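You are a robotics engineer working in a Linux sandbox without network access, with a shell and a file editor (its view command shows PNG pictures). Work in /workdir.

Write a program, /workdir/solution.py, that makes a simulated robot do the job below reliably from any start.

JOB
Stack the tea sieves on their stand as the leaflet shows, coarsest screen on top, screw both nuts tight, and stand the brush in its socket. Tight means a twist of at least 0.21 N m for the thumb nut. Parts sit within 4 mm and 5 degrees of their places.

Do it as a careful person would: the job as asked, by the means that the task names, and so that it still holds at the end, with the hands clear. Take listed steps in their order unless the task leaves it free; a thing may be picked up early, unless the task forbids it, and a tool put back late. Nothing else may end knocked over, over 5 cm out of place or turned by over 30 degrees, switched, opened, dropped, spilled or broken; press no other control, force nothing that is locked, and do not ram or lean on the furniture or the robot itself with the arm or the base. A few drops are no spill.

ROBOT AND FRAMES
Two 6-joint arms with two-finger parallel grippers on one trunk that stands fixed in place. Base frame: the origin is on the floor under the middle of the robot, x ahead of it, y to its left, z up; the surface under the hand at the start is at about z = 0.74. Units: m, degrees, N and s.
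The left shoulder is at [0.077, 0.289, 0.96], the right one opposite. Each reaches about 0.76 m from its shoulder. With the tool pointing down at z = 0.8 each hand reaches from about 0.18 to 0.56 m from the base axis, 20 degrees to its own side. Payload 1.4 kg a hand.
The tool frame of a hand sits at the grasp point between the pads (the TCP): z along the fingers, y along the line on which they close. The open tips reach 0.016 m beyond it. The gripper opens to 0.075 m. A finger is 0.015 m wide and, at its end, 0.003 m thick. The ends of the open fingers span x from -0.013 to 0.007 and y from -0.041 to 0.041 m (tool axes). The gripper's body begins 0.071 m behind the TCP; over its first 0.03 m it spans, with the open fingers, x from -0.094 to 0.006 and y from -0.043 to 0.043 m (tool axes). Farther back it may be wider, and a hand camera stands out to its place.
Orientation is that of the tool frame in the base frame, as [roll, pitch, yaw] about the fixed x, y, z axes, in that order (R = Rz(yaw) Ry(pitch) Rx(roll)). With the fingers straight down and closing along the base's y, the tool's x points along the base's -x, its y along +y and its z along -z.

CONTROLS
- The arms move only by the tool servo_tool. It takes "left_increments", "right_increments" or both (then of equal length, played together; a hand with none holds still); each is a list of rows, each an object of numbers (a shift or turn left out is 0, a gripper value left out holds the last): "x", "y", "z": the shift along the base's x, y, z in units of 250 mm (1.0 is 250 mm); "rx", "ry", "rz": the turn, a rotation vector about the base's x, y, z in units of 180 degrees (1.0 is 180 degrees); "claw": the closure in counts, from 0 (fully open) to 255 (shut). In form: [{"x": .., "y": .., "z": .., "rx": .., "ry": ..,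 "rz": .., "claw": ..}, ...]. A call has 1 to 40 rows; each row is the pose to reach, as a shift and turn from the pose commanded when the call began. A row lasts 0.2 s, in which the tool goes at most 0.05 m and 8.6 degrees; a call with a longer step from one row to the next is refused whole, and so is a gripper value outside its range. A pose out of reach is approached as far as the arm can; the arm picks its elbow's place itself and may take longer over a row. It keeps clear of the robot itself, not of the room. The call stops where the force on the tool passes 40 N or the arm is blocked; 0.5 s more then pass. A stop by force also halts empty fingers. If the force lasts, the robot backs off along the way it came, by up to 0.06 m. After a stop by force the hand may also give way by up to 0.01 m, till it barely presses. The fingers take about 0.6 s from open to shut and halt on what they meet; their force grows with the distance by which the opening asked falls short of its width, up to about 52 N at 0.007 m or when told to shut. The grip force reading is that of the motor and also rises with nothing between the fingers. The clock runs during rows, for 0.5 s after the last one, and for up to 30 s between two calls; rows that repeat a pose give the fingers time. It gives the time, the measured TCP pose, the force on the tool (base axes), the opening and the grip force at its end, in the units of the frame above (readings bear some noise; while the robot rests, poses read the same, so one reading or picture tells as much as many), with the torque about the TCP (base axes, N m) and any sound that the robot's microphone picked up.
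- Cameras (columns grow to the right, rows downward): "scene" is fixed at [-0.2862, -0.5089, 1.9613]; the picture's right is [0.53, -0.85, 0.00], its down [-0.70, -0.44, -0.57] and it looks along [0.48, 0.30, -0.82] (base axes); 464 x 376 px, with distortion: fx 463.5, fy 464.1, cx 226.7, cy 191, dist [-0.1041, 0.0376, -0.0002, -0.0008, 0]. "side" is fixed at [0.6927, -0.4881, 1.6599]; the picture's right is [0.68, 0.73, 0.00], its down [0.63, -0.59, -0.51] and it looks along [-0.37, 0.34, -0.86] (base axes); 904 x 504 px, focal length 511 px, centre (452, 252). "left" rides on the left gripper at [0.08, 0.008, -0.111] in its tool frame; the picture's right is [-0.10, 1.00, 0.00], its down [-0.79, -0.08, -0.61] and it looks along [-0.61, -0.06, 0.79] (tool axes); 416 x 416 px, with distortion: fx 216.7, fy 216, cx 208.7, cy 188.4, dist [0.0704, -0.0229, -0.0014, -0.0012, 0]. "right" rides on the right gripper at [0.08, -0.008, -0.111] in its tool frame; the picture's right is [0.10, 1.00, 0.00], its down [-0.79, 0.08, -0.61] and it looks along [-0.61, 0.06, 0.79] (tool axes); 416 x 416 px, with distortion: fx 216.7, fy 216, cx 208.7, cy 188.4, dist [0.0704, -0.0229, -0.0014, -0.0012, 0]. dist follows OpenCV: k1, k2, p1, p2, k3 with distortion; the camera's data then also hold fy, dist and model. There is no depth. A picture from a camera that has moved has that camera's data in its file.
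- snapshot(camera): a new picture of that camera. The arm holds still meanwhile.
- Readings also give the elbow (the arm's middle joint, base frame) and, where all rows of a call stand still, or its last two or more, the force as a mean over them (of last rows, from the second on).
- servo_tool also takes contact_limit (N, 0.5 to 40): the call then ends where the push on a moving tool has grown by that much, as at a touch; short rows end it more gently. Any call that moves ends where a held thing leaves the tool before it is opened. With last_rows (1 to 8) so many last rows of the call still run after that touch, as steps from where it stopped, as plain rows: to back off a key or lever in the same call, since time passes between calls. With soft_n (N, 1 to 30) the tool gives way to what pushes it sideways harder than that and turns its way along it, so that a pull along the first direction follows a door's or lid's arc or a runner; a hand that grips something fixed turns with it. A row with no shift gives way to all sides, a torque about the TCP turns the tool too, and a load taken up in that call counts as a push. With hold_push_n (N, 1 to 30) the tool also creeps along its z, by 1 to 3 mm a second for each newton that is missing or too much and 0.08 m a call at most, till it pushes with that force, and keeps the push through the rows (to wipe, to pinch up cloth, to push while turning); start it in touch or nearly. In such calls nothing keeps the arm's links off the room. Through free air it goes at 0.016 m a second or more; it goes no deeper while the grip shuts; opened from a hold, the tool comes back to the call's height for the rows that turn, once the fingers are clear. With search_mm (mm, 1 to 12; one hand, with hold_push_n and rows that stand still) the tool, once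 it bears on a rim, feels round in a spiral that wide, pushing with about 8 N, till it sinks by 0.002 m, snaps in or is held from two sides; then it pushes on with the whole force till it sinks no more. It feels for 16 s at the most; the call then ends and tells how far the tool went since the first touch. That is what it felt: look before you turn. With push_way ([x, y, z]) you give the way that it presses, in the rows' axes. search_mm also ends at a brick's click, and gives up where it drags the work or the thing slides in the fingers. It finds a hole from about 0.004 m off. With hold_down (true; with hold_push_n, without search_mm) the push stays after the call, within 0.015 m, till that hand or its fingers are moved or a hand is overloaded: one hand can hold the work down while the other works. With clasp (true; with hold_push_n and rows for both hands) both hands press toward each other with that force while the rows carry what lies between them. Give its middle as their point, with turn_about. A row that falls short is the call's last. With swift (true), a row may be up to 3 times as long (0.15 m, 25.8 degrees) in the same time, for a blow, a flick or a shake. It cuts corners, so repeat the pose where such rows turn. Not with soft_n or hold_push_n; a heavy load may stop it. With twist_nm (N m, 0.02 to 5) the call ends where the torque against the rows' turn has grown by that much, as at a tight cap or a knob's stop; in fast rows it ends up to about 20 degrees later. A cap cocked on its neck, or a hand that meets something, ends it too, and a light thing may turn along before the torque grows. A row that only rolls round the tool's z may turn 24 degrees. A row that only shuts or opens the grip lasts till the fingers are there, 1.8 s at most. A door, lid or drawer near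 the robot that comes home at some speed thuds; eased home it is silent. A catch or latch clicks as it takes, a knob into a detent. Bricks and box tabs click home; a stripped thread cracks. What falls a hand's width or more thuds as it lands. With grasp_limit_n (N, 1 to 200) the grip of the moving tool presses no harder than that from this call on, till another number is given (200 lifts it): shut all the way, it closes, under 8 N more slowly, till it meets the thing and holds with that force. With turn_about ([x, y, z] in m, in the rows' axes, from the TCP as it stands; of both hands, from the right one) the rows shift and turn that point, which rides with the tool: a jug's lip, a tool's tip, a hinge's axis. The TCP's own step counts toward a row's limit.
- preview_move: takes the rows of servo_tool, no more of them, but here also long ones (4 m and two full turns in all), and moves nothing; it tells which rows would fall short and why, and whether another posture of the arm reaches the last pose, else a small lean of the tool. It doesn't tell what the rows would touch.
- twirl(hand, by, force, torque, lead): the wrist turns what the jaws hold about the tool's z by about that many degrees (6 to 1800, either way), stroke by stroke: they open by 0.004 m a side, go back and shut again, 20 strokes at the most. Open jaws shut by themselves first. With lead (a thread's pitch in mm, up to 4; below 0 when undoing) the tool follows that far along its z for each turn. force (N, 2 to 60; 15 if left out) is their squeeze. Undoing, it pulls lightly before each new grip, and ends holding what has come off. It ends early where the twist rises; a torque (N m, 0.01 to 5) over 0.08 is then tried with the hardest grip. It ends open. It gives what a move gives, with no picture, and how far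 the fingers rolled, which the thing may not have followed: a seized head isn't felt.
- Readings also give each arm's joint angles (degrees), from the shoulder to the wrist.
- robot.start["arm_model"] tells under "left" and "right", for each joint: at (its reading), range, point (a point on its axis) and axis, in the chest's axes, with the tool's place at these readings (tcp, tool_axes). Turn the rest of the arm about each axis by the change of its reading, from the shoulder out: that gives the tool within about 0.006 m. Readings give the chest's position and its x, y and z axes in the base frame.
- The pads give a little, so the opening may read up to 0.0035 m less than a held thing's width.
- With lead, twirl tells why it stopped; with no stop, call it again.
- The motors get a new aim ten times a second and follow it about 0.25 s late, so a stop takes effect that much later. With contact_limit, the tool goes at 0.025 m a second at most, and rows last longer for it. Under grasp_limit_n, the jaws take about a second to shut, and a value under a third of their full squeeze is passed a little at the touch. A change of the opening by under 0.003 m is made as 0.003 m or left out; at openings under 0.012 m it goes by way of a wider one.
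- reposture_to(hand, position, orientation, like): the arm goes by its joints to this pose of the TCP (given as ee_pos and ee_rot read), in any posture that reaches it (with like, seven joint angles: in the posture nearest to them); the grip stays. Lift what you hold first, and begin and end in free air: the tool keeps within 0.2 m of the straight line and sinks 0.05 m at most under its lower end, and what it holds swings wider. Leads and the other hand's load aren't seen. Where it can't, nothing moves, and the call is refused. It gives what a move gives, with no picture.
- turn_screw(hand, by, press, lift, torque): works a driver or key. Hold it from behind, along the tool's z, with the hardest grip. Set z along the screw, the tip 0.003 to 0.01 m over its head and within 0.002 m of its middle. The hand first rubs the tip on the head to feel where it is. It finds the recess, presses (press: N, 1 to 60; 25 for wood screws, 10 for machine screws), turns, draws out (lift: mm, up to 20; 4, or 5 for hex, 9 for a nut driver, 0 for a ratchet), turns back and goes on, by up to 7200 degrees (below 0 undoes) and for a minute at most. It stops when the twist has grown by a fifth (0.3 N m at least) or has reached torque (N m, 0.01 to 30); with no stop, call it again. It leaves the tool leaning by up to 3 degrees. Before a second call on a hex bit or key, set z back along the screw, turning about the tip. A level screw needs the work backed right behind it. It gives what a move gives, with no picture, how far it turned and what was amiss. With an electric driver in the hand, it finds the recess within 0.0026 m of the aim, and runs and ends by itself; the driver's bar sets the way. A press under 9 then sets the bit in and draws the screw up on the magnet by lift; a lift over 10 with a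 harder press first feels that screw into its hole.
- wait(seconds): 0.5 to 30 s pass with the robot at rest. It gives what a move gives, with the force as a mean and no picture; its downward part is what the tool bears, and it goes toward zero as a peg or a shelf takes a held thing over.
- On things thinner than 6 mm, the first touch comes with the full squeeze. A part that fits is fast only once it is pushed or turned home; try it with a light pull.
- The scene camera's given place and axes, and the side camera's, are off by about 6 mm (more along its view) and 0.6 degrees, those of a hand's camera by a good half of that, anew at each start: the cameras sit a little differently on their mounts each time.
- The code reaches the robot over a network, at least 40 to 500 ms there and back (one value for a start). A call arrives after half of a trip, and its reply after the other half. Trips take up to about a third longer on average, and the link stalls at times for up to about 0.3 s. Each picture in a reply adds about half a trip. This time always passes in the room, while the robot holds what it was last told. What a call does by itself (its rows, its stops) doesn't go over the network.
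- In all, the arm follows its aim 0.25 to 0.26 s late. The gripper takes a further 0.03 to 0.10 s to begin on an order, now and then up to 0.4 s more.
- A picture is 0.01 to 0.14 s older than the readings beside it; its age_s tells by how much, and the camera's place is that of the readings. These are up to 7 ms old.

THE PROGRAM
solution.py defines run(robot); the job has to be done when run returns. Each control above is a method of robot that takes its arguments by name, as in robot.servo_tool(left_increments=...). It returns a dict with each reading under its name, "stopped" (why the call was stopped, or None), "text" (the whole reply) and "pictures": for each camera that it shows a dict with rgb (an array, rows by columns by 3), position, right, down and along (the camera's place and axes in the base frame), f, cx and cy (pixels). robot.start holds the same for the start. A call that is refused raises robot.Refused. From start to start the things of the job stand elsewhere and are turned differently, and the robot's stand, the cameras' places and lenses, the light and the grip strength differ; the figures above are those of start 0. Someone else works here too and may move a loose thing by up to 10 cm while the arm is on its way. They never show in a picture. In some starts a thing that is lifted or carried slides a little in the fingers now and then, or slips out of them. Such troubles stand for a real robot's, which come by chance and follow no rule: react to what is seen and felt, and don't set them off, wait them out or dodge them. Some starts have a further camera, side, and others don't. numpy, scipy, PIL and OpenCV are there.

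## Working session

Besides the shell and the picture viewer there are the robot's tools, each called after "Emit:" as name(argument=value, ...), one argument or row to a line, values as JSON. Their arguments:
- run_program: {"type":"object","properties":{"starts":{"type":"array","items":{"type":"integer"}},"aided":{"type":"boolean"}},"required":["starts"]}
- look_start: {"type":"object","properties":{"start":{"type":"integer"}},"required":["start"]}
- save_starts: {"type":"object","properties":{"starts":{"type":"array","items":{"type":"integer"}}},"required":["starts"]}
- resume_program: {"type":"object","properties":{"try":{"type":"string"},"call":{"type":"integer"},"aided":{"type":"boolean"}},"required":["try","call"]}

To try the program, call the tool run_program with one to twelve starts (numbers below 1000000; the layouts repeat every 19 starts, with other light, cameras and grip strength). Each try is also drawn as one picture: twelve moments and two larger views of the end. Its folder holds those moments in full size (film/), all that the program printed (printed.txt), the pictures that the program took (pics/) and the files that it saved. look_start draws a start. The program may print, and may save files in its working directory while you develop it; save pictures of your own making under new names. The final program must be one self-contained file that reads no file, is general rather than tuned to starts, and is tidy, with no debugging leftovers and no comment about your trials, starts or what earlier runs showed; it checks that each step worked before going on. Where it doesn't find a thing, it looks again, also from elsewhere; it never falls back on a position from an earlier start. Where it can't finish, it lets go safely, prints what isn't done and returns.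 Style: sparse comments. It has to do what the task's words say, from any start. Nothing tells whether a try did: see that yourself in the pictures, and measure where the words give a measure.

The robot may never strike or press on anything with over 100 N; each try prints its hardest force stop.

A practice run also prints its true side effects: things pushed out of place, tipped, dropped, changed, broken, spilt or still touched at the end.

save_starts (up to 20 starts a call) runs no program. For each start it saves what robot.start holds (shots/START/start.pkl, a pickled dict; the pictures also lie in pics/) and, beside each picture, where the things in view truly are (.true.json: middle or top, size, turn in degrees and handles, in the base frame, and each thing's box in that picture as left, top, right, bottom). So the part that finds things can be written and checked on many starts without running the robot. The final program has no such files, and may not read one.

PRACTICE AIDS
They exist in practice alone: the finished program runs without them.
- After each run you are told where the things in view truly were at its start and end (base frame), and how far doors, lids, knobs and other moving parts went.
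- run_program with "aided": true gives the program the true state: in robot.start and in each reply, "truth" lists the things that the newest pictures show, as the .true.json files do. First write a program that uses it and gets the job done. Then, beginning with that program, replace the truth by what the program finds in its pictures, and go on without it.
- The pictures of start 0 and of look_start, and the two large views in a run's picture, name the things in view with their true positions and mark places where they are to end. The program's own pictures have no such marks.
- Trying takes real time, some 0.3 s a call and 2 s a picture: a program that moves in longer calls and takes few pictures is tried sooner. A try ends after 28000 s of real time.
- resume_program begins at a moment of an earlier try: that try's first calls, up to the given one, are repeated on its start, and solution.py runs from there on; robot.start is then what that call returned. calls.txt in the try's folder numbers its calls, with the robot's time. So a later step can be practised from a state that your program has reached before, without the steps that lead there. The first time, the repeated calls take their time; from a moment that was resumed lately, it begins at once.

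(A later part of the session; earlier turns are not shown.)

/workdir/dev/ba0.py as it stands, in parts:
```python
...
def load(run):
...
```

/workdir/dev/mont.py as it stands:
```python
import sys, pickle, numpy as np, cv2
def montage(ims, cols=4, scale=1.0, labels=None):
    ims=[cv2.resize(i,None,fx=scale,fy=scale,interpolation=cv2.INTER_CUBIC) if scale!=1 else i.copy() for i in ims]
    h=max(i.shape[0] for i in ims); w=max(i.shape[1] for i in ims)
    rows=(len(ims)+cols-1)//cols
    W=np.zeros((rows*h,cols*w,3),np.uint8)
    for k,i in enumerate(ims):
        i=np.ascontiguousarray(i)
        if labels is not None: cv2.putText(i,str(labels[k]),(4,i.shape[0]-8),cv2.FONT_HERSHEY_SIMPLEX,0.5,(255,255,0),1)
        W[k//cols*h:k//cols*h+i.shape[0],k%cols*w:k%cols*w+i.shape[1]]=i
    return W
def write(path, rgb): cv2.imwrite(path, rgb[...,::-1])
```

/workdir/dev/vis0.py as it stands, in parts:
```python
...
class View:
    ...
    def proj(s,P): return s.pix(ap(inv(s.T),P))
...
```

View /workdir/start0/pics/000_side.png

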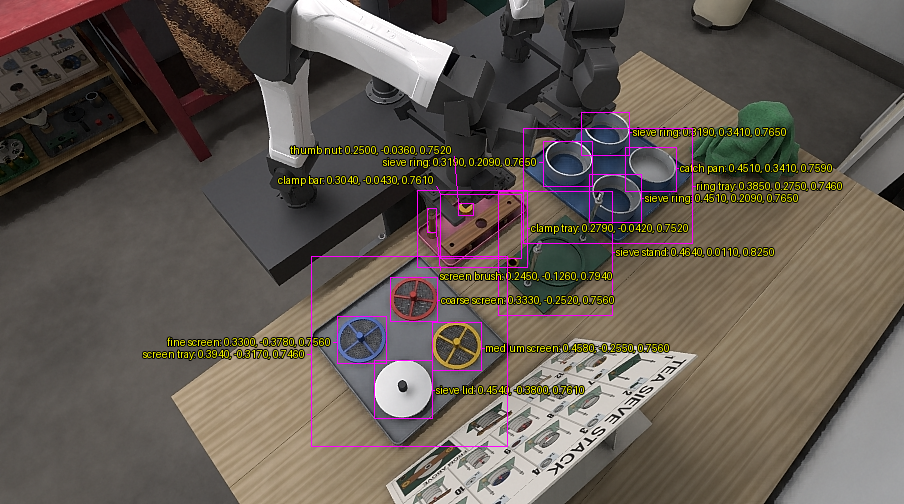

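```bash
cd /workdir; cat dev/ba0.py; echo ------; cat dev/ba2.py; echo -----; cat dev/fing.py
```

```text
import sys; sys.path.insert(0,'dev')
from vis0 import *; from mont import *
G=(0,-1,-.5)
def ci(n,z,r,col,cx=0,cy=0,*o): return (n,'circle',(cx,cy,z,r),col,*o)
def si(n,r,z0,z1,col,cx=0,cy=0): return (n,'side',(cx,cy,r,z0,z1),col)
def tube(ri,ro,z0,z1,cx=0,cy=0): return ('tube',cx,cy,ri,ro,z0,z1)
def screen(col):
    return ([ci('out',.004,.0455,col,0,0,'far'),ci('outlow',.0,.0455,col,0,0,'near'),ci('in',.004,.038,tuple(-np.array(col)),0,0,'near'),si('knob',.0065,.006,.023,col),ci('ktop',.024,.0065,col,0,0,'far')],[tube(0,.006,0,.0235)])
SH={
'sieve stand':([(*f,'far') for f in rect('plate',.1,.065,.008,G,.003)]+[(*f,'near') for f in rect('foot',.1,.065,.0,G,.003)]+
   [f for k,x in (('+',.08),('-',-.08)) for f in (si('post'+k,.004,.02,.14,None,x),si('stud'+k,.004,.152,.168,None,x),ci('flange'+k,.010,.008,(1,1,0),x),ci('collar'+k,.148,.0075,None,x),ci('tip'+k,.169,.0035,None,x,0,'far'))]+
   [si('sock',.012,.01,.03,(0,1,1),.078,-.046),ci('socktop',.032,.012,(.5,1,1),.078,-.046,'far'),ci('sockin',.032,.008,DK,.078,-.046),ci('seat',.012,.0525,DK,0,0,'far')],
   [tube(0,.0037,0,.169,.08),tube(0,.0037,0,.169,-.08),tube(0,.007,.144,.1475,.08),tube(0,.007,.144,.1475,-.08),tube(.0085,.0115,0,.0315,.078,-.046)]),
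'sieve ring':([ci('out',.0415,.051,L),ci('in',.0415,.0475,DK),ci('ledge',.012,.038,(-1,0,-1))],[tube(.048,.0505,.008,.041)]),
'catch pan':([ci('out',.0295,.051,L),ci('in',.0295,.0475,DK)],[tube(.048,.0505,0,.029)]),
'fine screen':screen((0,.4,-1)),'medium screen':screen((.3,0,1)),'coarse screen':screen((0,1,.6)),
'sieve lid':([ci('out',.011,.051,None),si('knob',.007,.014,.033,DK),ci('ktop',.034,.007,DK,0,0,'far'),ci('kfoot',.012,.007,DK,0,0,'near')],[tube(0,.0065,.01,.0335),tube(0,.05,0,.010)]),
'clamp bar':([(*f,'far') for f in rect('top',.096,.019,.010,(0,-.5,1),.002)]+[ci('h+',.01,.005,DK,.08),ci('h-',.01,.005,DK,-.08),ci('mid',.01,.012,(-1,0,-1))],[('box',(-.095,-.018,0),(.095,.018,.0095))]),
'thumb nut':([ci('out',.016,.0145,(.3,-1,1)),ci('hole',.016,.004,DK)],[tube(0,.014,0,.0155)]),
'screen brush':([si('handle',.006,.025,.06,None)],[tube(0,.0055,0,.07),tube(0,.01,.07,.1)]),
'clamp tray':([(*f,'far') for f in rect('rim',.1125,.0575,.013,(0,1,-.7),.015)],[]),
'ring tray':([(*f,'far') for f in rect('rim',.1375,.1375,.013,(0,0,-1),.015)],[]),
'screen tray':([(*f,'far') for f in rect('rim',.1325,.1325,.013,(0,0,-1),.015)],[]),
}
def grip_mask(v,h):
    m=np.array([[0,300],[45,265],[150,158],[166,162],[168,262],[262,262],[262,152],[282,150],[416,275],[416,416],[0,416]] if h=='left' else [[0,290],[25,262],[143,150],[160,152],[150,255],[252,262],[255,162],[270,160],[365,262],[416,300],[416,416],[0,416]])
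    cv2.fillPoly(v.mask,[m.astype(np.int32)],0)
def gather(v,objs,dens=None):
    out=[]
    for k,(name,T) in enumerate(objs):
        eye=ap(inv(T),v.T[:3,3]); P,D,O,C,J=samples(SH[name][0],eye,55/np.linalg.norm(eye))
        W=ap(T,P); ok=v.free(v.proj(W))&(ap(inv(v.T),W)[:,2]>0.03)
        for k2,(n2,T2) in enumerate(objs):
            if ok.any(): ok&=~hidden(SH[n2][1],ap(inv(T2),v.T[:3,3]),ap(inv(T2),W),0 if k2==k else 0.002)
        out.append((W[ok],D[ok]@T[:3,:3].T,O[ok]@T[:3,:3].T,C[ok],J[ok],np.full(ok.sum(),k)))
    return [np.concatenate(x) for x in zip(*out)]
def jac(v,W,n):
    uv=v.proj(W); return np.stack([((v.proj(W+e*1e-5)-uv)*n).sum(1)/1e-5 for e in np.eye(3)],1)
def coarse(v,objs):
    W,D,O,C,J,K=gather(v,objs); uv,n=normals(v,W,D,O); k=C.any(1); uv,n,C=uv[k],n[k],C[k]/np.linalg.norm(C[k],axis=1)[:,None]
    lab=cv2.GaussianBlur(v.lab,(0,0),2.0); gx=cv2.Sobel(lab,-1,1,0)/8; gy=cv2.Sobel(lab,-1,0,1)/8; best=(-1e9,)
    Cc=ap(inv(v.T),W[k])
    for a in np.arange(-8,8.1,1.):
      for b in np.arange(-8,8.1,1.):
        for c in np.arange(-6,6.1,2.):
            R=Rot.from_rotvec([a,b,c],degrees=True).as_matrix(); i=np.clip(np.round(v.pix(Cc@R)).astype(int),0,415)
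            s=np.clip(-((gx[i[:,1],i[:,0]]*n[:,:1]+gy[i[:,1],i[:,0]]*n[:,1:])*C).sum(1),-2,2).sum()
            if s>best[0]: best=(s,R)
    v.T=v.T@rigid(R=best[1])
def refine(v,objs,Rs=(8,6,4,3,2,2)):
    for R in Rs:
        W,D,O,C,J,K=gather(v,objs); uv,n=normals(v,W,D,O); d,s=seek(v,uv,n,C,R); g=jac(v,W,n); c=v.T[:3,3]
        A=-np.c_[g,np.cross(W-c,g)]; w0=np.clip(s/4,0,1)**2; x=np.zeros(6)
        for it in range(6):
            w=w0/(1+((d-A@x)/(R*0.25))**2); x=np.linalg.solve((A.T*w)@A+np.diag([1e4]*3+[100]*3),(A.T*w)@d)
        v.T=rigid(c+x[:3],Rot.from_rotvec(x[3:]).as_matrix()@v.T[:3,:3])
def draw(v,objs,s=2):
    im=cv2.resize(v.rgb,None,fx=s,fy=s,interpolation=cv2.INTER_CUBIC); W=gather(v,objs)[0]
    for p in v.proj(W): cv2.circle(im,tuple(np.round(((p+.5)*s-.5)*8).astype(int)),6,(0,255,255),-1,cv2.LINE_AA,3)
    return im[:280*s]
def load(run):
    Lg=pickle.load(open(f'runs/{run}/log.pkl','rb')); objs=[]
    for t in Lg[0][2]['truth']:
        if t['name'] in SH: objs.append((t['name'],rigid([*t['centre'][:2],t['foot_top_z'][0]],rz(t['yaw']))))
    vs=[]
    for i,e in enumerate(Lg):
        if 'left_ee_pos' in e[2]: last=e[2]
        if e[0]=='snapshot' and e[1]['camera'] in ('left','right'):
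            h=e[1]['camera']
            if last[h+'_grip_width']<0.07: continue
            v=View(e[2]['pictures'][h]); v.h=h; v.i=i; v.q=np.array(last[h+'_joint angles']); v.tool=pose_of(last,h); v.F=last[h+'_ft_force']; grip_mask(v,h); vs.append(v)
    return Lg,objs,vs
if __name__=='__main__':
    Lg,objs,vs=load(sys.argv[1])
    for v in vs:
        coarse(v,objs); refine(v,objs)
        E=v.T@inv(v.T0); Tt=E@v.tool
        print(v.i,v.h,v.q,'dTCP',np.round((Tt[:3,3]-v.tool[:3,3])*1e3,1),'rot',np.round(Rot.from_matrix(E[:3,:3]).as_rotvec(degrees=True),2),'tool',np.round(Rot.from_matrix((inv(v.tool)@Tt)[:3,:3]).as_rotvec(degrees=True),2))
    pickle.dump((objs,vs),open(f'tmp/ba_{sys.argv[1]}.pkl','wb'))
    write('tmp/a.png',montage([draw(v,objs) for v in vs if v.i in (4,8,12,20,42,54)],2))
------
import sys; sys.path.insert(0,'dev')
import ba0, ba1, pickle, io, contextlib
from ba0 import SH, ci, si, tube, rect, L, DK, G, load, coarse, refine
exec(open('src/a_geom.py').read())
from scipy.optimize import least_squares
def screen(col):
    return ([ci('out',.005,.0455,col,0,0,'far'),ci('outlow',.003,.0455,col,0,0,'near'),ci('in',.005,.0387,tuple(-np.array(col)),0,0,'near'),si('knob',.0064,.007,.023,col),ci('ktop',.024,.0064,col,0,0,'far')],[tube(0,.006,0,.0235)])
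SH['sieve stand']=([(*f,'far') for f in rect('plate',.1,.065,.0093,G,.003)]+[(*f,'near') for f in rect('foot',.0995,.0645,.004,G,.003)]+
   [f for k,x in (('+',.08),('-',-.08)) for f in (si('post'+k,.0039,.02,.14,None,x),si('stud'+k,.0038,.152,.168,None,x),ci('flange'+k,.015,.0074,(1,1,0),x),ci('collar'+k,.147,.007,None,x,0,'far'),ci('tip'+k,.17,.003,None,x,0,'far'))]+
   [si('sock',.012,.012,.032,(0,1,1),.078,-.047),ci('socktop',.034,.012,(.5,1,1),.078,-.047,'far'),ci('sockin',.033,.0075,DK,.078,-.047),ci('seat',.0143,.0525,DK,0,0,'far')],SH['sieve stand'][1])
SH['sieve ring']=([ci('out',.0412,.051,L),ci('in',.041,.047,DK),ci('ledge',.0113,.0378,(-1,0,-1))],SH['sieve ring'][1])
SH['catch pan']=([ci('out',.0292,.051,L),ci('in',.029,.047,DK)],SH['catch pan'][1])
SH['fine screen']=screen((0,.4,-1)); SH['medium screen']=screen((.3,0,1)); SH['coarse screen']=screen((0,1,.6))
SH['sieve lid']=([ci('out',.011,.051,None),si('knob',.0078,.014,.032,DK),ci('ktop',.033,.0076,DK,0,0,'far'),ci('kfoot',.012,.0078,DK,0,0,'near')],SH['sieve lid'][1])
def fit_arm(V,h,full=False):
    M=inverse(V[0].tool)@V[0].T0; Q=[joints(h,v.T0@inverse(M)) for v in V]
    sig=np.r_[[3]*6,[12]*3,[3]*3,[.4]*3,[.5]*3 if full else [1e-3]*3,[.5]*3 if full else [1e-3]*3]
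    def cam(q,x):
        a2,a3,a4=q[1],q[1]+q[2]-ELBOW_BEND,q[1:4].sum(); g=np.array([0,np.sin(a2)+.7*np.sin(a3),np.sin(a3),np.sin(a4),0,0])*np.r_[0,x[18:21],0,0]
        T=forward(h,q+np.radians(x[:6]+g)); T=turned_about(T,arm_base(h),Rotation.from_rotvec(x[15:18],degrees=True).as_matrix())
        return shifted(T,x[6:9]/1e3)@M@twist(np.r_[x[9:12]/1e3,np.radians(x[12:15])])
    def err(x): return np.array([np.r_[e[:3,3]*1e3,np.degrees(rotvec(e))] for e in [inverse(cam(q,x))@v.T for q,v in zip(Q,V)]])
    o=least_squares(lambda x:np.r_[(err(x)/[1,1,1,.2,.2,.2]).ravel(),x/sig],np.zeros(21),loss='cauchy' if not full else 'linear',f_scale=3)
    return o.x,err(o.x),[cam(q,o.x) for q in Q]
if __name__=='__main__':
  for s in sys.argv[1:]:
    Lg,objs,vs=load(f'004_start{s}')
    for v in vs: coarse(v,objs); refine(v,objs,(12,10,8,6,4,3,2))
    for rep in range(2):
      for h in HANDS:
        V=[v for v in vs if v.h==h]; x,e,Ts=fit_arm(V,h)
        for v,T in zip(V,Ts): v.T=T; refine(v,objs,(5,4,3,2))
    f=io.StringIO()
    with contextlib.redirect_stdout(f): ba1.bundle(objs,vs,(3,2,2,1.5))
    open(f'tmp/shape{s}.txt','w').write(f.getvalue())
    for v in vs: v.lab=None
    pickle.dump((objs,vs),open(f'tmp/bb{s}.pkl','wb'))
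    for h in HANDS:
        V=[v for v in vs if v.h==h]; x,e,_=fit_arm(V,h); x2,e2,_=fit_arm(V,h,True)
        print(s,h[0],' '.join(f'{a:.1f}' for a in x[:6]),'|',' '.join(f'{a:.0f}' for a in x[6:9]),'|',' '.join(f'{a:.1f}' for a in x[9:12]),'| rms',np.round(e.std(0),2),'full',np.round(x2[15:],1),np.round(e2[:,:3].std(),2),np.round(e2[:,3:].std(),2))
-----
import sys; sys.path.insert(0,'dev')
from vis0 import View, normals, seek
from mont import *
import pickle
exec(open('src/a_geom.py').read())
from scipy.optimize import least_squares
V=[]
for s in (0,2,3,5,8,9,16,17):
    L=pickle.load(open(f'runs/004_start{s}/log.pkl','rb'))
    for h in HANDS:
        ps=[e[2]['pictures'][h] for e in L if e[0]=='snapshot' and e[1]['camera']==h]
        p=dict(L[0][2]['pictures'][h]); p['rgb']=np.mean([q['rgb'] for q in ps],0).astype(np.uint8)
        v=View(p); v.T=inverse(read_pose(L[0][2],h))@v.T; v.T0=v.T.copy(); v.h=h; V.append(v)
        if s in(0,17): print(h,np.round(v.T[:3,3],4),np.round(Rotation.from_matrix(v.T[:3,:3]).as_rotvec(degrees=True),2))
W=.0375
zi=np.array([.0135,.008,.0,-.01,-.02,-.03]); zo=np.array([.0135,.006,-.004,-.016,-.028,-.04])
def curves(g):
    out=[]
    for s in (1,-1):
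        out.append((np.c_[g[:6],np.full(6,s*W),zi],(-1,-s,0)))
        out.append((np.c_[np.full(6,.006),s*(W+g[6:12]),zo],(0,s,0)))
        out.append((np.array([[g[12],s*(W+.0005),.016],[g[12],s*(W+.002),.016]]),(0,0,1)))
    P=[];D=[];O=[]
    for c,o in out:
        for a,b in zip(c[:-1],c[1:]):
            for u in (.2,.5,.8): P.append(a+u*(b-a)); D.append(unit(b-a)); O.append(o)
    return np.array(P),np.array(D),np.array(O,float)
g=np.r_[-.003,-.009,-.017,-.027,-.038,-.05, .003,.004,.007,.011,.015,.02, -.001]; X=np.zeros((len(V),6))
for k,v in enumerate(V):
    P,D,O=curves(g); best=(-1e9,)
    for t in itertools.product(np.arange(-9,9.1,1.5),np.arange(-9,9.1,1.5),np.arange(-9,9.1,3)):
        v.T=v.T0@twist(np.r_[np.array(t)/1e3,0,0,0]); uv,n=normals(v,P,D,O); f=lambda q:v.lab[np.round(q[:,1]).astype(int),np.round(q[:,0]).astype(int),0]
        sc=np.clip(f(uv+3*n)-f(uv-3*n),0,15).sum()
        if sc>best[0]: best=(sc,t)
    X[k,:3]=np.array(best[1])/1e3
for R in (8,5,3,2,2):
    M=[]
    for v,x in zip(V,X):
        v.T=v.T0@twist(x); P,D,O=curves(g); uv,n=normals(v,P,D,O); d,s=seek(v,uv,n,np.tile([-1.,0,0],(len(P),1)),R); M.append((uv+n*d[:,None],n,np.clip(s/4,0,1)))
    def res(y):
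        P=curves(y[:13])[0]; r=[]
        for v,x,(t,n,w) in zip(V,y[13:].reshape(-1,6),M):
            v.T=v.T0@twist(x); r+=[((v.proj(P)-t)*n).sum(1)*w/.3, x/[.003,.003,.004,.004,.004,.004]]
        return np.concatenate(r)
    o=least_squares(res,np.r_[g,X.ravel()],loss='soft_l1',x_scale=1e-3,max_nfev=15); g=o.x[:13]; X=o.x[13:].reshape(-1,6)
    print(R,np.round(g*1e3,1),np.median(abs(o.fun))*.3)
print(np.round(X[:,:3]*1e3,1).tolist()); print(np.round(X.mean(0)*1e3,1))
ims=[]
for v,x in list(zip(V,X))[:2]:
    v.T=v.T0@twist(x); im=cv2.resize((255*(v.rgb[140:300]/255)**.6).astype(np.uint8),None,fx=3,fy=3,interpolation=cv2.INTER_CUBIC)
    for p in v.proj(curves(g)[0]): cv2.circle(im,tuple(np.round(((p-(0,140)+.5)*3-.5)*8).astype(int)),9,(0,255,255),-1,cv2.LINE_AA,3)
    ims.append(im)
write('tmp/a.png',montage(ims,1))
```

```bash
cd /workdir; ls runs runs/004_start0 | head -50; python -c "
import pickle
L=pickle.load(open('runs/004_start0/log.pkl','rb'))
for n,kw,r,c in L[:4]:
    print(n, list(r.keys()))
print(L[0][2]['truth'])
print(L[1][2]['text'])
print(L[2][2]['text'][:600])
print(L[1][2].get('truth'))
"
```

```text
runs:
002_start1
003_start1
004_start0
004_start16
004_start17
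004_start2
004_start3
004_start5
004_start8
004_start9

runs/004_start0:
calls.txt
film
film.png
log.pkl
pics
printed.txt
solution.py
start ['stopped', 'text', 't', 'left_ee_pos', 'left_ee_rot', 'left_ft_force', 'left_wrist_torque', 'left_grip_width', 'left_grasp_force', 'left_joint angles', 'left_elbow', 'right_ee_pos', 'right_ee_rot', 'right_ft_force', 'right_wrist_torque', 'right_grip_width', 'right_grasp_force', 'right_joint angles', 'right_elbow', 'chest position', 'chest axes', 'truth', 'pictures', 'arm_model']
servo_tool ['stopped', 'text', 't', 'left_ee_pos', 'left_ee_rot', 'left_ft_force', 'left_wrist_torque', 'left_grip_width', 'left_grasp_force', 'left_joint angles', 'left_elbow', 'right_ee_pos', 'right_ee_rot', 'right_ft_force', 'right_wrist_torque', 'right_grip_width', 'right_grasp_force', 'right_joint angles', 'right_elbow', "left joints allow a turn about the tool's z of", "right joints allow a turn about the tool's z of", 'chest position', 'chest axes', 'truth', 'pictures']
snapshot ['stopped', 'text', 'taken', 'truth', 'pictures']
snapshot ['stopped', 'text', 'taken', 'truth', 'pictures']
[{'name': 'sieve stand', 'centre': [0.464, 0.011, 0.825], 'size': [0.2, 0.13, 0.17], 'yaw': -92.0, 'tilt': 0, 'foot_top_z': [0.74, 0.91]}, {'name': 'catch pan', 'centre': [0.451, 0.341, 0.759], 'size': [0.102, 0.102, 0.03], 'yaw': 90.0, 'tilt': 0, 'foot_top_z': [0.744, 0.774]}, {'name': 'sieve ring', 'centre': [0.319, 0.341, 0.765], 'size': [0.102, 0.102, 0.042], 'yaw': 90.0, 'tilt': 0, 'foot_top_z': [0.744, 0.786]}, {'name': 'fine screen', 'centre': [0.33, -0.378, 0.756], 'size': [0.091, 0.091, 0.024], 'yaw': 89.0, 'tilt': 0, 'foot_top_z': [0.744, 0.768]}, {'name': 'sieve ring', 'centre': [0.319, 0.209, 0.765], 'size': [0.102, 0.102, 0.042], 'yaw': 90.0, 'tilt': 0, 'foot_top_z':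 [0.744, 0.786]}, {'name': 'medium screen', 'centre': [0.458, -0.255, 0.756], 'size': [0.091, 0.091, 0.024], 'yaw': 109.0, 'tilt': 0, 'foot_top_z': [0.744, 0.768]}, {'name': 'sieve ring', 'centre': [0.451, 0.209, 0.765], 'size': [0.102, 0.102, 0.042], 'yaw': 90.0, 'tilt': 0, 'foot_top_z': [0.744, 0.786]}, {'name': 'coarse screen', 'centre': [0.333, -0.252, 0.756], 'size': [0.091, 0.091, 0.024], 'yaw': 129.0, 'tilt': 0, 'foot_top_z': [0.744, 0.768]}, {'name': 'sieve lid', 'centre': [0.454, -0.38, 0.761], 'size': [0.102, 0.102, 0.034], 'yaw': 89.0, 'tilt': 0, 'foot_top_z': [0.744, 0.778]}, {'name': 'clamp bar', 'centre': [0.304, -0.043, 0.761], 'size': [0.192, 0.038, 0.01], 'yaw': -92.0, 'tilt': 0, 'foot_top_z': [0.756, 0.766]}, {'name': 'screen brush', 'centre': [0.245, -0.126, 0.794], 'size': [0.02, 0.02, 0.101], 'yaw': 88.0, 'tilt': 0, 'foot_top_z': [0.744, 0.845]}, {'name': 'thumb nut', 'centre': [0.252, 0.034, 0.752], 'size': [0.03, 0.03, 0.016], 'yaw': 88.0, 'tilt': 0, 'foot_top_z': [0.744, 0.76]}, {'name': 'thumb nut', 'centre': [0.25, -0.036, 0.752], 'size': [0.03, 0.03, 0.016], 'yaw': 88.0, 'tilt': 0, 'foot_top_z': [0.744, 0.76]}, {'name': 'clamp tray', 'centre': [0.279, -0.042, 0.752], 'size': [0.225, 0.115, 0.024], 'yaw': -92.0, 'tilt': 0, 'foot_top_z': [0.74, 0.764]}, {'name': 'ring tray', 'centre': [0.385, 0.275, 0.746], 'size': [0.275, 0.275, 0.013], 'yaw': -90.0, 'tilt': 0, 'foot_top_z': [0.74, 0.753]}, {'name': 'screen tray', 'centre': [0.394, -0.317, 0.746], 'size': [0.265, 0.265, 0.013], 'yaw': -91.0, 'tilt': 0, 'foot_top_z': [0.74, 0.753]}]
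t: 1.9
left_ee_pos: [0.2602, 0.2376, 1.0298]
left_ee_rot: [179.7, 8.3, 169.9]
left_ft_force: [1.7, -1.5, 0.7]
left_wrist_torque: [-0.01, -0.02, 0.02]
left_grip_width: 0.075
left_grasp_force: 0.2
left_joint angles: [16.9, -10.4, 0.0, 101.7, 80.5, 91.2, 6.7]
left_elbow: [0.0341, 0.3079, 1.2198]
right_ee_pos: [0.2592, -0.2383, 1.0308]
right_ee_rot: [-179.8, 7.7, -170.2]
right_ft_force: [0.0, 0.7, -0.4]
right_wrist_torque: [0.02, -0.02, 0.0]
right_grip_width: 0.075
right_grasp_force: 0.0
right_joint angles: [16.7, -10.1, 0.0, 101.3, 81.2, 91.1, 6.8]
right_elbow: [0.0351, -0.308, 1.2199]
left joints allow a turn about the tool's z of: [130.0, -120.0]
right joints allow a turn about the tool's z of: [120.0, -130.0]
chest position: [-0.0, -0.0001, 0.9601]
chest axes: [[1.0, 0.0, 0.0], [0.0, 1.0, 0.0], [0.0, 0.0, 1.0]]
taken
[{'name': 'sieve stand', 'centre': [0.464, 0.011, 0.825], 'size': [0.2, 0.13, 0.17], 'yaw': -92.0, 'tilt': 0, 'foot_top_z': [0.74, 0.91]}, {'name': 'catch pan', 'centre': [0.451, 0.341, 0.759], 'size': [0.102, 0.102, 0.03], 'yaw': 90.0, 'tilt': 0, 'foot_top_z': [0.744, 0.774]}, {'name': 'sieve ring', 'centre': [0.319, 0.341, 0.765], 'size': [0.102, 0.102, 0.042], 'yaw': 90.0, 'tilt': 0, 'foot_top_z': [0.744, 0.786]}, {'name': 'fine screen', 'centre': [0.33, -0.378, 0.756], 'size': [0.091, 0.091, 0.024], 'yaw': 89.0, 'tilt': 0, 'foot_top_z': [0.744, 0.768]}, {'name': 'sieve ring', 'centre': [0.319, 0.209, 0.765], 'size': [0.102, 0.102, 0.042], 'yaw': 90.0, 'tilt': 0, 'foot_top_z': [0.744, 0.786]}, {'name': 'medium screen', 'centre': [0.458, -0.255, 0.756], 'size': [0.091, 0.091, 0.024], 'yaw': 109.0, 'tilt': 0, 'foot_top_z': [0.744, 0.768]}, {'name': 'sieve ring', 'centre': [0.451, 0.209, 0.765], 'size': [0.102, 0.102, 0.042], 'yaw': 90.0, 'tilt': 0, 'foot_top_z':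 [0.744, 0.786]}, {'name': 'coarse screen', 'centre': [0.333, -0.252, 0.756], 'size': [0.091, 0.091, 0.024], 'yaw': 129.0, 'tilt': 0, 'foot_top_z': [0.744, 0.768]}, {'name': 'sieve lid', 'centre': [0.454, -0.38, 0.761], 'size': [0.102, 0.102, 0.034], 'yaw': 89.0, 'tilt': 0, 'foot_top_z': [0.744, 0.778]}, {'name': 'clamp bar', 'centre': [0.304, -0.043, 0.761], 'size': [0.192, 0.038, 0.01], 'yaw': -92.0, 'tilt': 0, 'foot_top_z': [0.756, 0.766]}, {'name': 'screen brush', 'centre': [0.245, -0.126, 0.794], 'size': [0.02, 0.02, 0.101], 'yaw': 88.0, 'tilt': 0, 'foot_top_z': [0.744, 0.845]}, {'name': 'thumb nut', 'centre': [0.252, 0.034, 0.752], 'size': [0.03, 0.03, 0.016], 'yaw': 88.0, 'tilt': 0, 'foot_top_z': [0.744, 0.76]}, {'name': 'thumb nut', 'centre': [0.25, -0.036, 0.752], 'size': [0.03, 0.03, 0.016], 'yaw': 88.0, 'tilt': 0, 'foot_top_z': [0.744, 0.76]}, {'name': 'ring tray', 'centre': [0.385, 0.275, 0.746], 'size': [0.275, 0.275, 0.013], 'yaw': -90.0, 'tilt': 0, 'foot_top_z': [0.74, 0.753]}, {'name': 'screen tray', 'centre': [0.394, -0.317, 0.746], 'size': [0.265, 0.265, 0.013], 'yaw': -91.0, 'tilt': 0, 'foot_top_z': [0.74, 0.753]}, {'name': 'clamp tray', 'centre': [0.279, -0.042, 0.752], 'size': [0.225, 0.115, 0.024], 'yaw': -92.0, 'tilt': 0, 'foot_top_z': [0.74, 0.764]}]
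```

```bash
cd /workdir; python -c "
import sys; sys.path.insert(0,'dev')
from mont import *
import pickle
L=pickle.load(open('runs/002_start1/log.pkl','rb'))
ims=[];lb=[]
for i,(n,kw,r,c) in enumerate(L):
    if n=='snapshot' and kw['camera'] in('left','right'):
        ims.append(r['pictures'][kw['camera']]['rgb'][:290]); lb.append(i)
print(len(ims))
write('tmp/a.png',montage(ims[:20],4,1.0,lb))
"; ls tmp
```

```text
32
a.png
b.png
ba_002_start1.pkl
bb0.pkl
bb16.pkl
bb17.pkl
bb2.pkl
bb3.pkl
bb5.pkl
bb8.pkl
bb9.pkl
bb_002_start1.pkl
leaf.png
o1
o2
parts.png
scenes0.png
scenes1.png
shape0.txt
shape16.txt
shape17.txt
shape2.txt
shape3.txt
shape5.txt
shape8.txt
shape9.txt
sides.png
```

View /workdir/tmp/a.png

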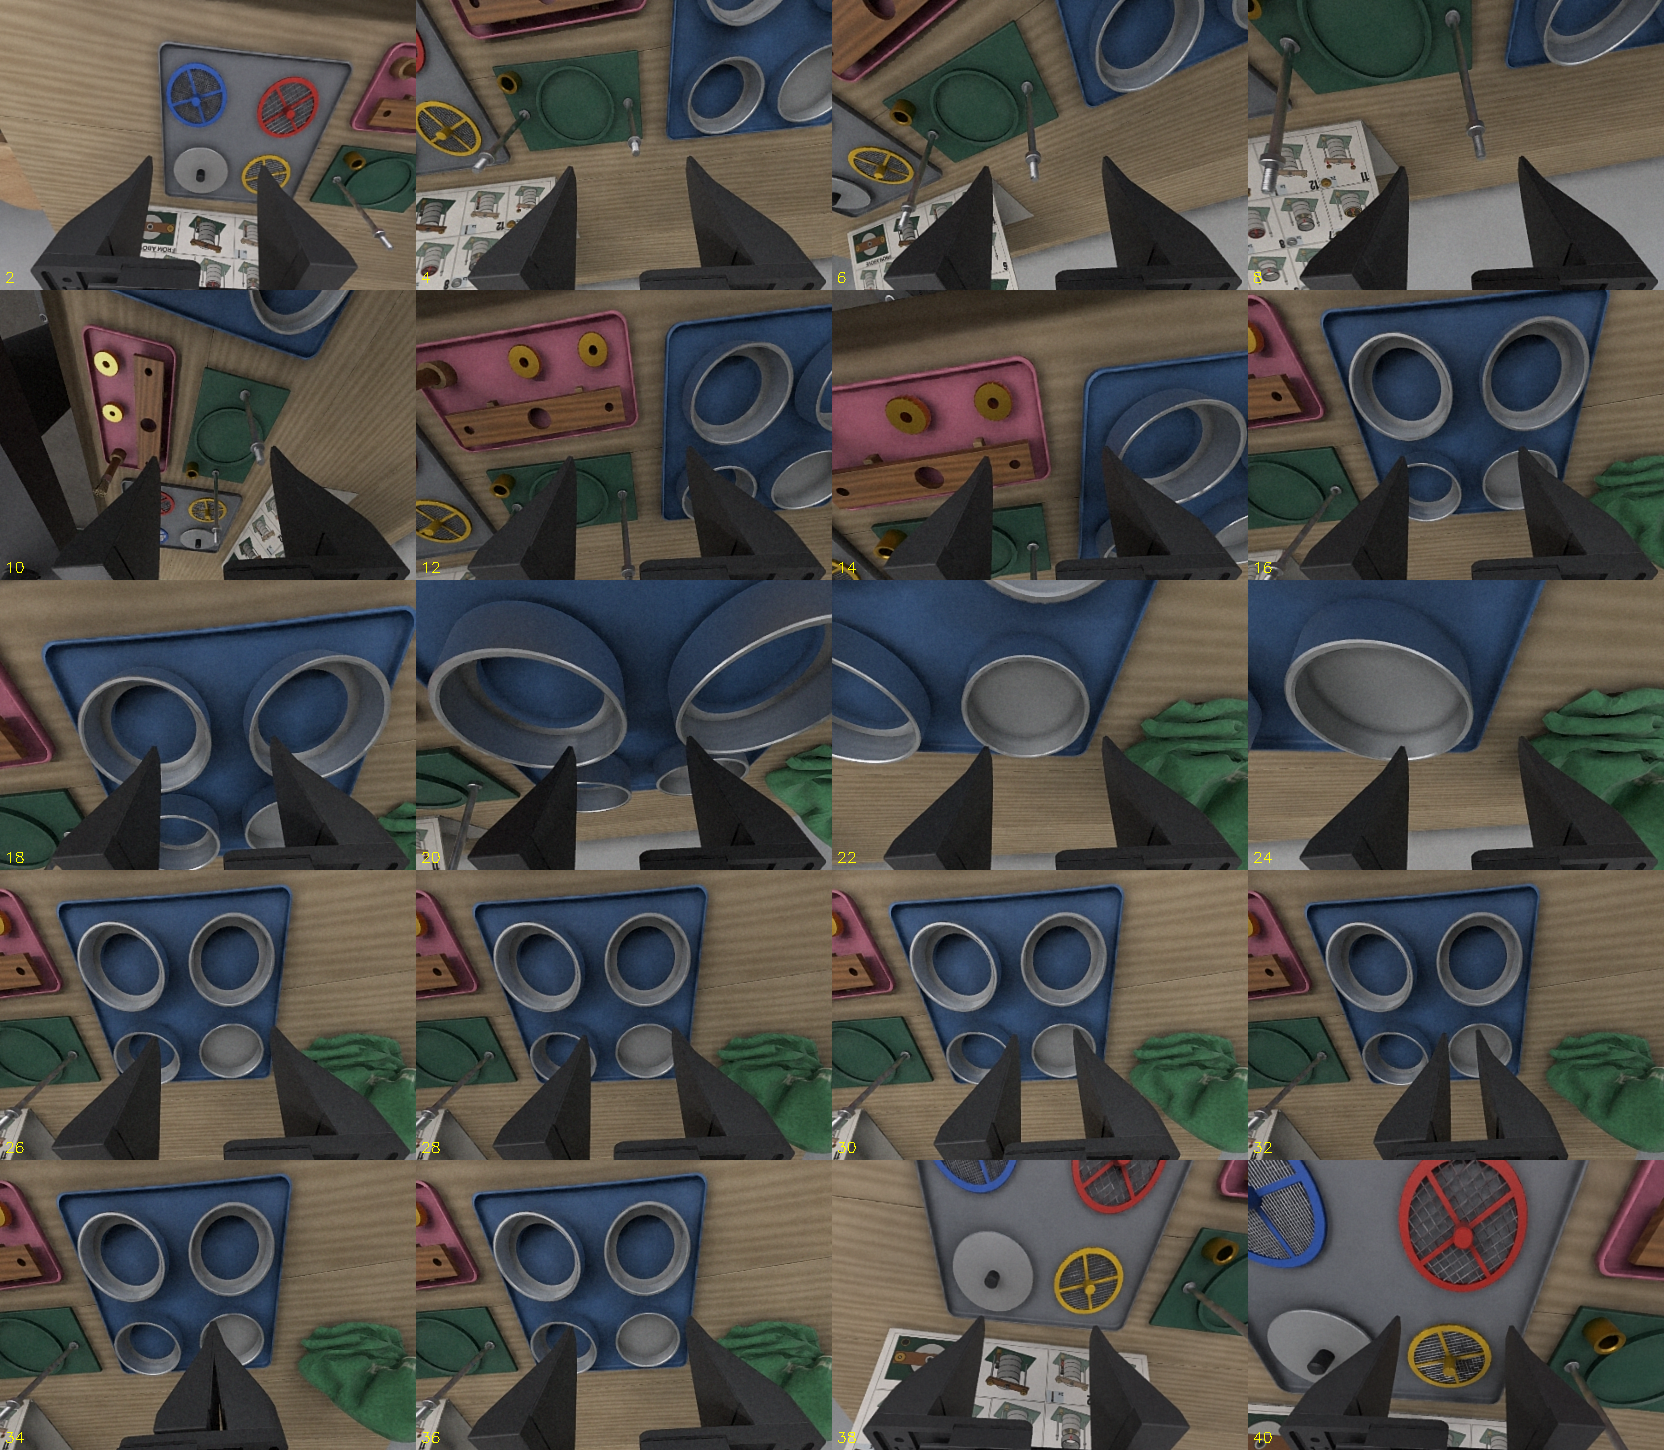

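View /workdir/tmp/leaf.png

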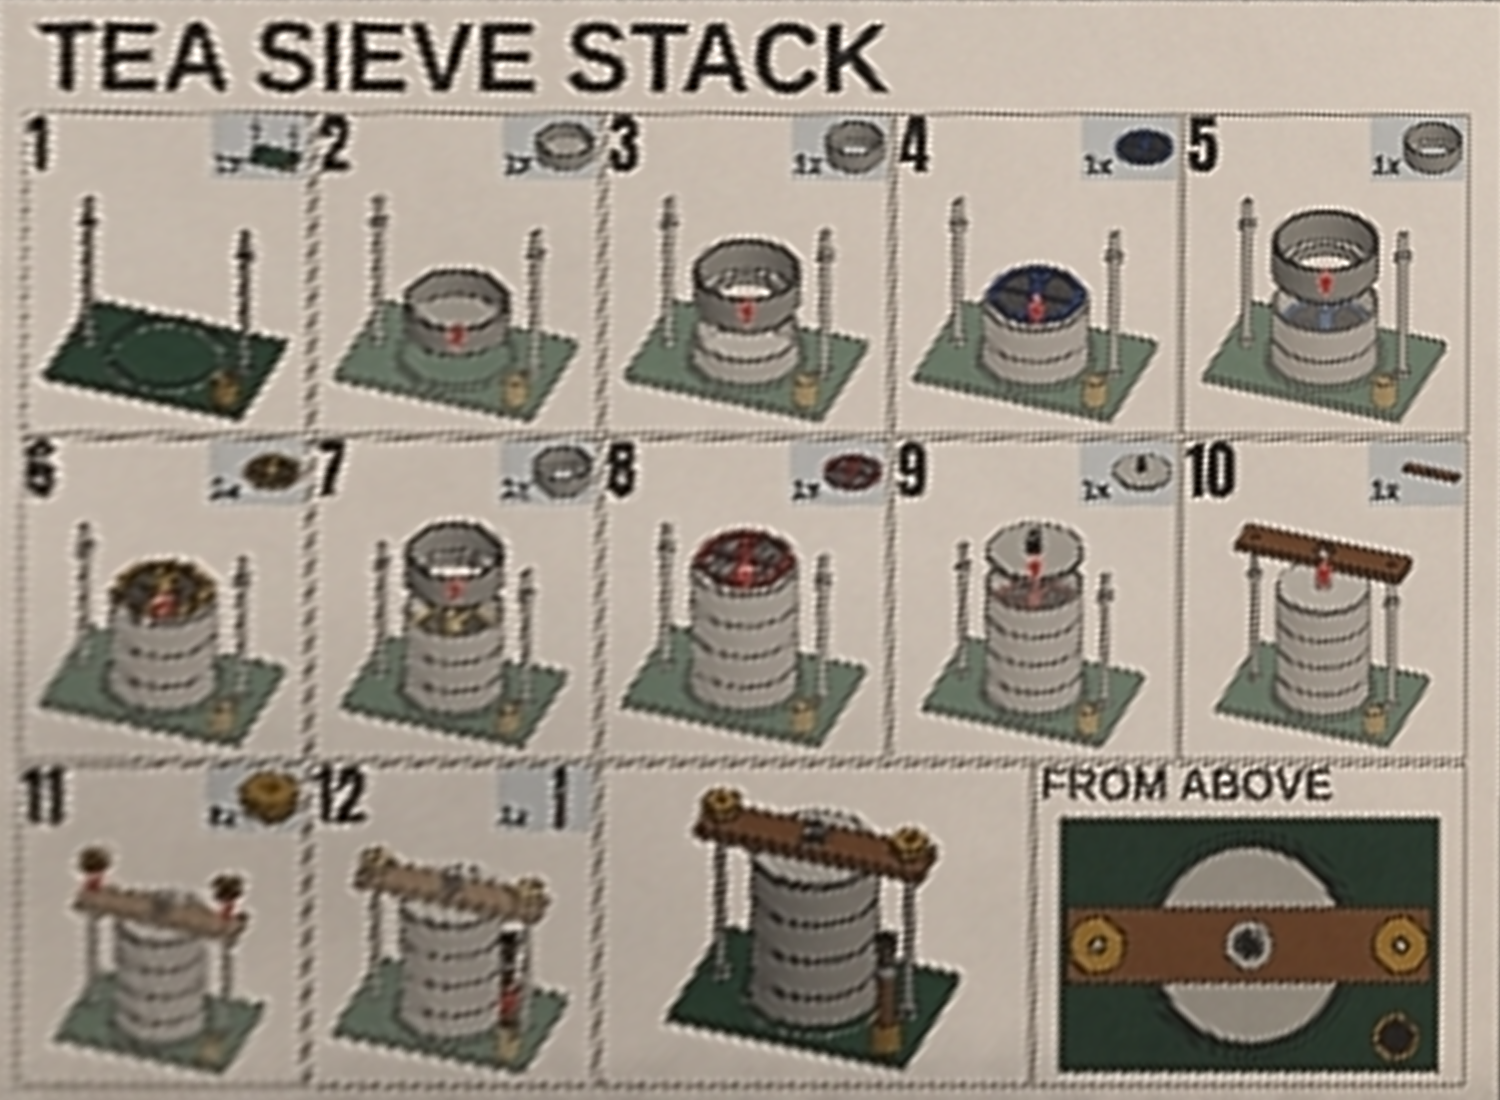

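```bash
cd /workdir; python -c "
import pickle,numpy as np,cv2,json,glob,sys
sys.path.insert(0,'dev')
from mont import *
from vis0 import View
ims=[]
for s in range(19):
    st=pickle.load(open(f'shots/{s}/start.pkl','rb'))
    cam='side' if 'side' in st['pictures'] else 'scene'
    v=View(st['pictures'][cam])
    X,Y=np.meshgrid(np.arange(.85,.1,-.003),np.arange(.6,-.6,-.003),indexing='ij')
    uv=v.proj(np.stack([X,Y,0*X+.745],-1).reshape(-1,3)).reshape(*X.shape,2).astype(np.float32)
    ims.append(cv2.remap(v.rgb,uv[...,0],uv[...,1],cv2.INTER_LINEAR))
    print(s,cam,st['chest position'],np.round(st['arm_model']['left']['joints'][0]['point'],4) if 'joints' in st['arm_model']['left'] else '',end=' | ')
write('tmp/a.png',montage(ims,4,1.0,list(range(19))))
"
```

```text
0 side [-0.0, -0.0001, 0.9601]  | 1 side [0.0, 0.0001, 0.96]  | 2 side [0.0001, -0.0001, 0.96]  | 3 side [-0.0, -0.0001, 0.9601]  | 4 side [-0.0, 0.0002, 0.96]  | 5 side [-0.0001, -0.0001, 0.9599]  | 6 side [-0.0, -0.0001, 0.9599]  | 7 side [-0.0, -0.0, 0.96]  | 8 side [-0.0, 0.0002, 0.9601]  | 9 side [0.0, 0.0002, 0.9598]  | 10 side [-0.0, 0.0001, 0.9601]  | 11 side [0.0001, 0.0001, 0.9599]  | 12 side [-0.0001, 0.0001, 0.96]  | 13 side [-0.0, 0.0001, 0.9597]  | 14 side [0.0001, 0.0002, 0.96]  | 15 side [0.0001, 0.0002, 0.9602]  | 16 side [0.0, -0.0, 0.9601]  | 17 side [0.0001, 0.0001, 0.96]  | 18 side [0.0001, 0.0001, 0.96]  | 
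```

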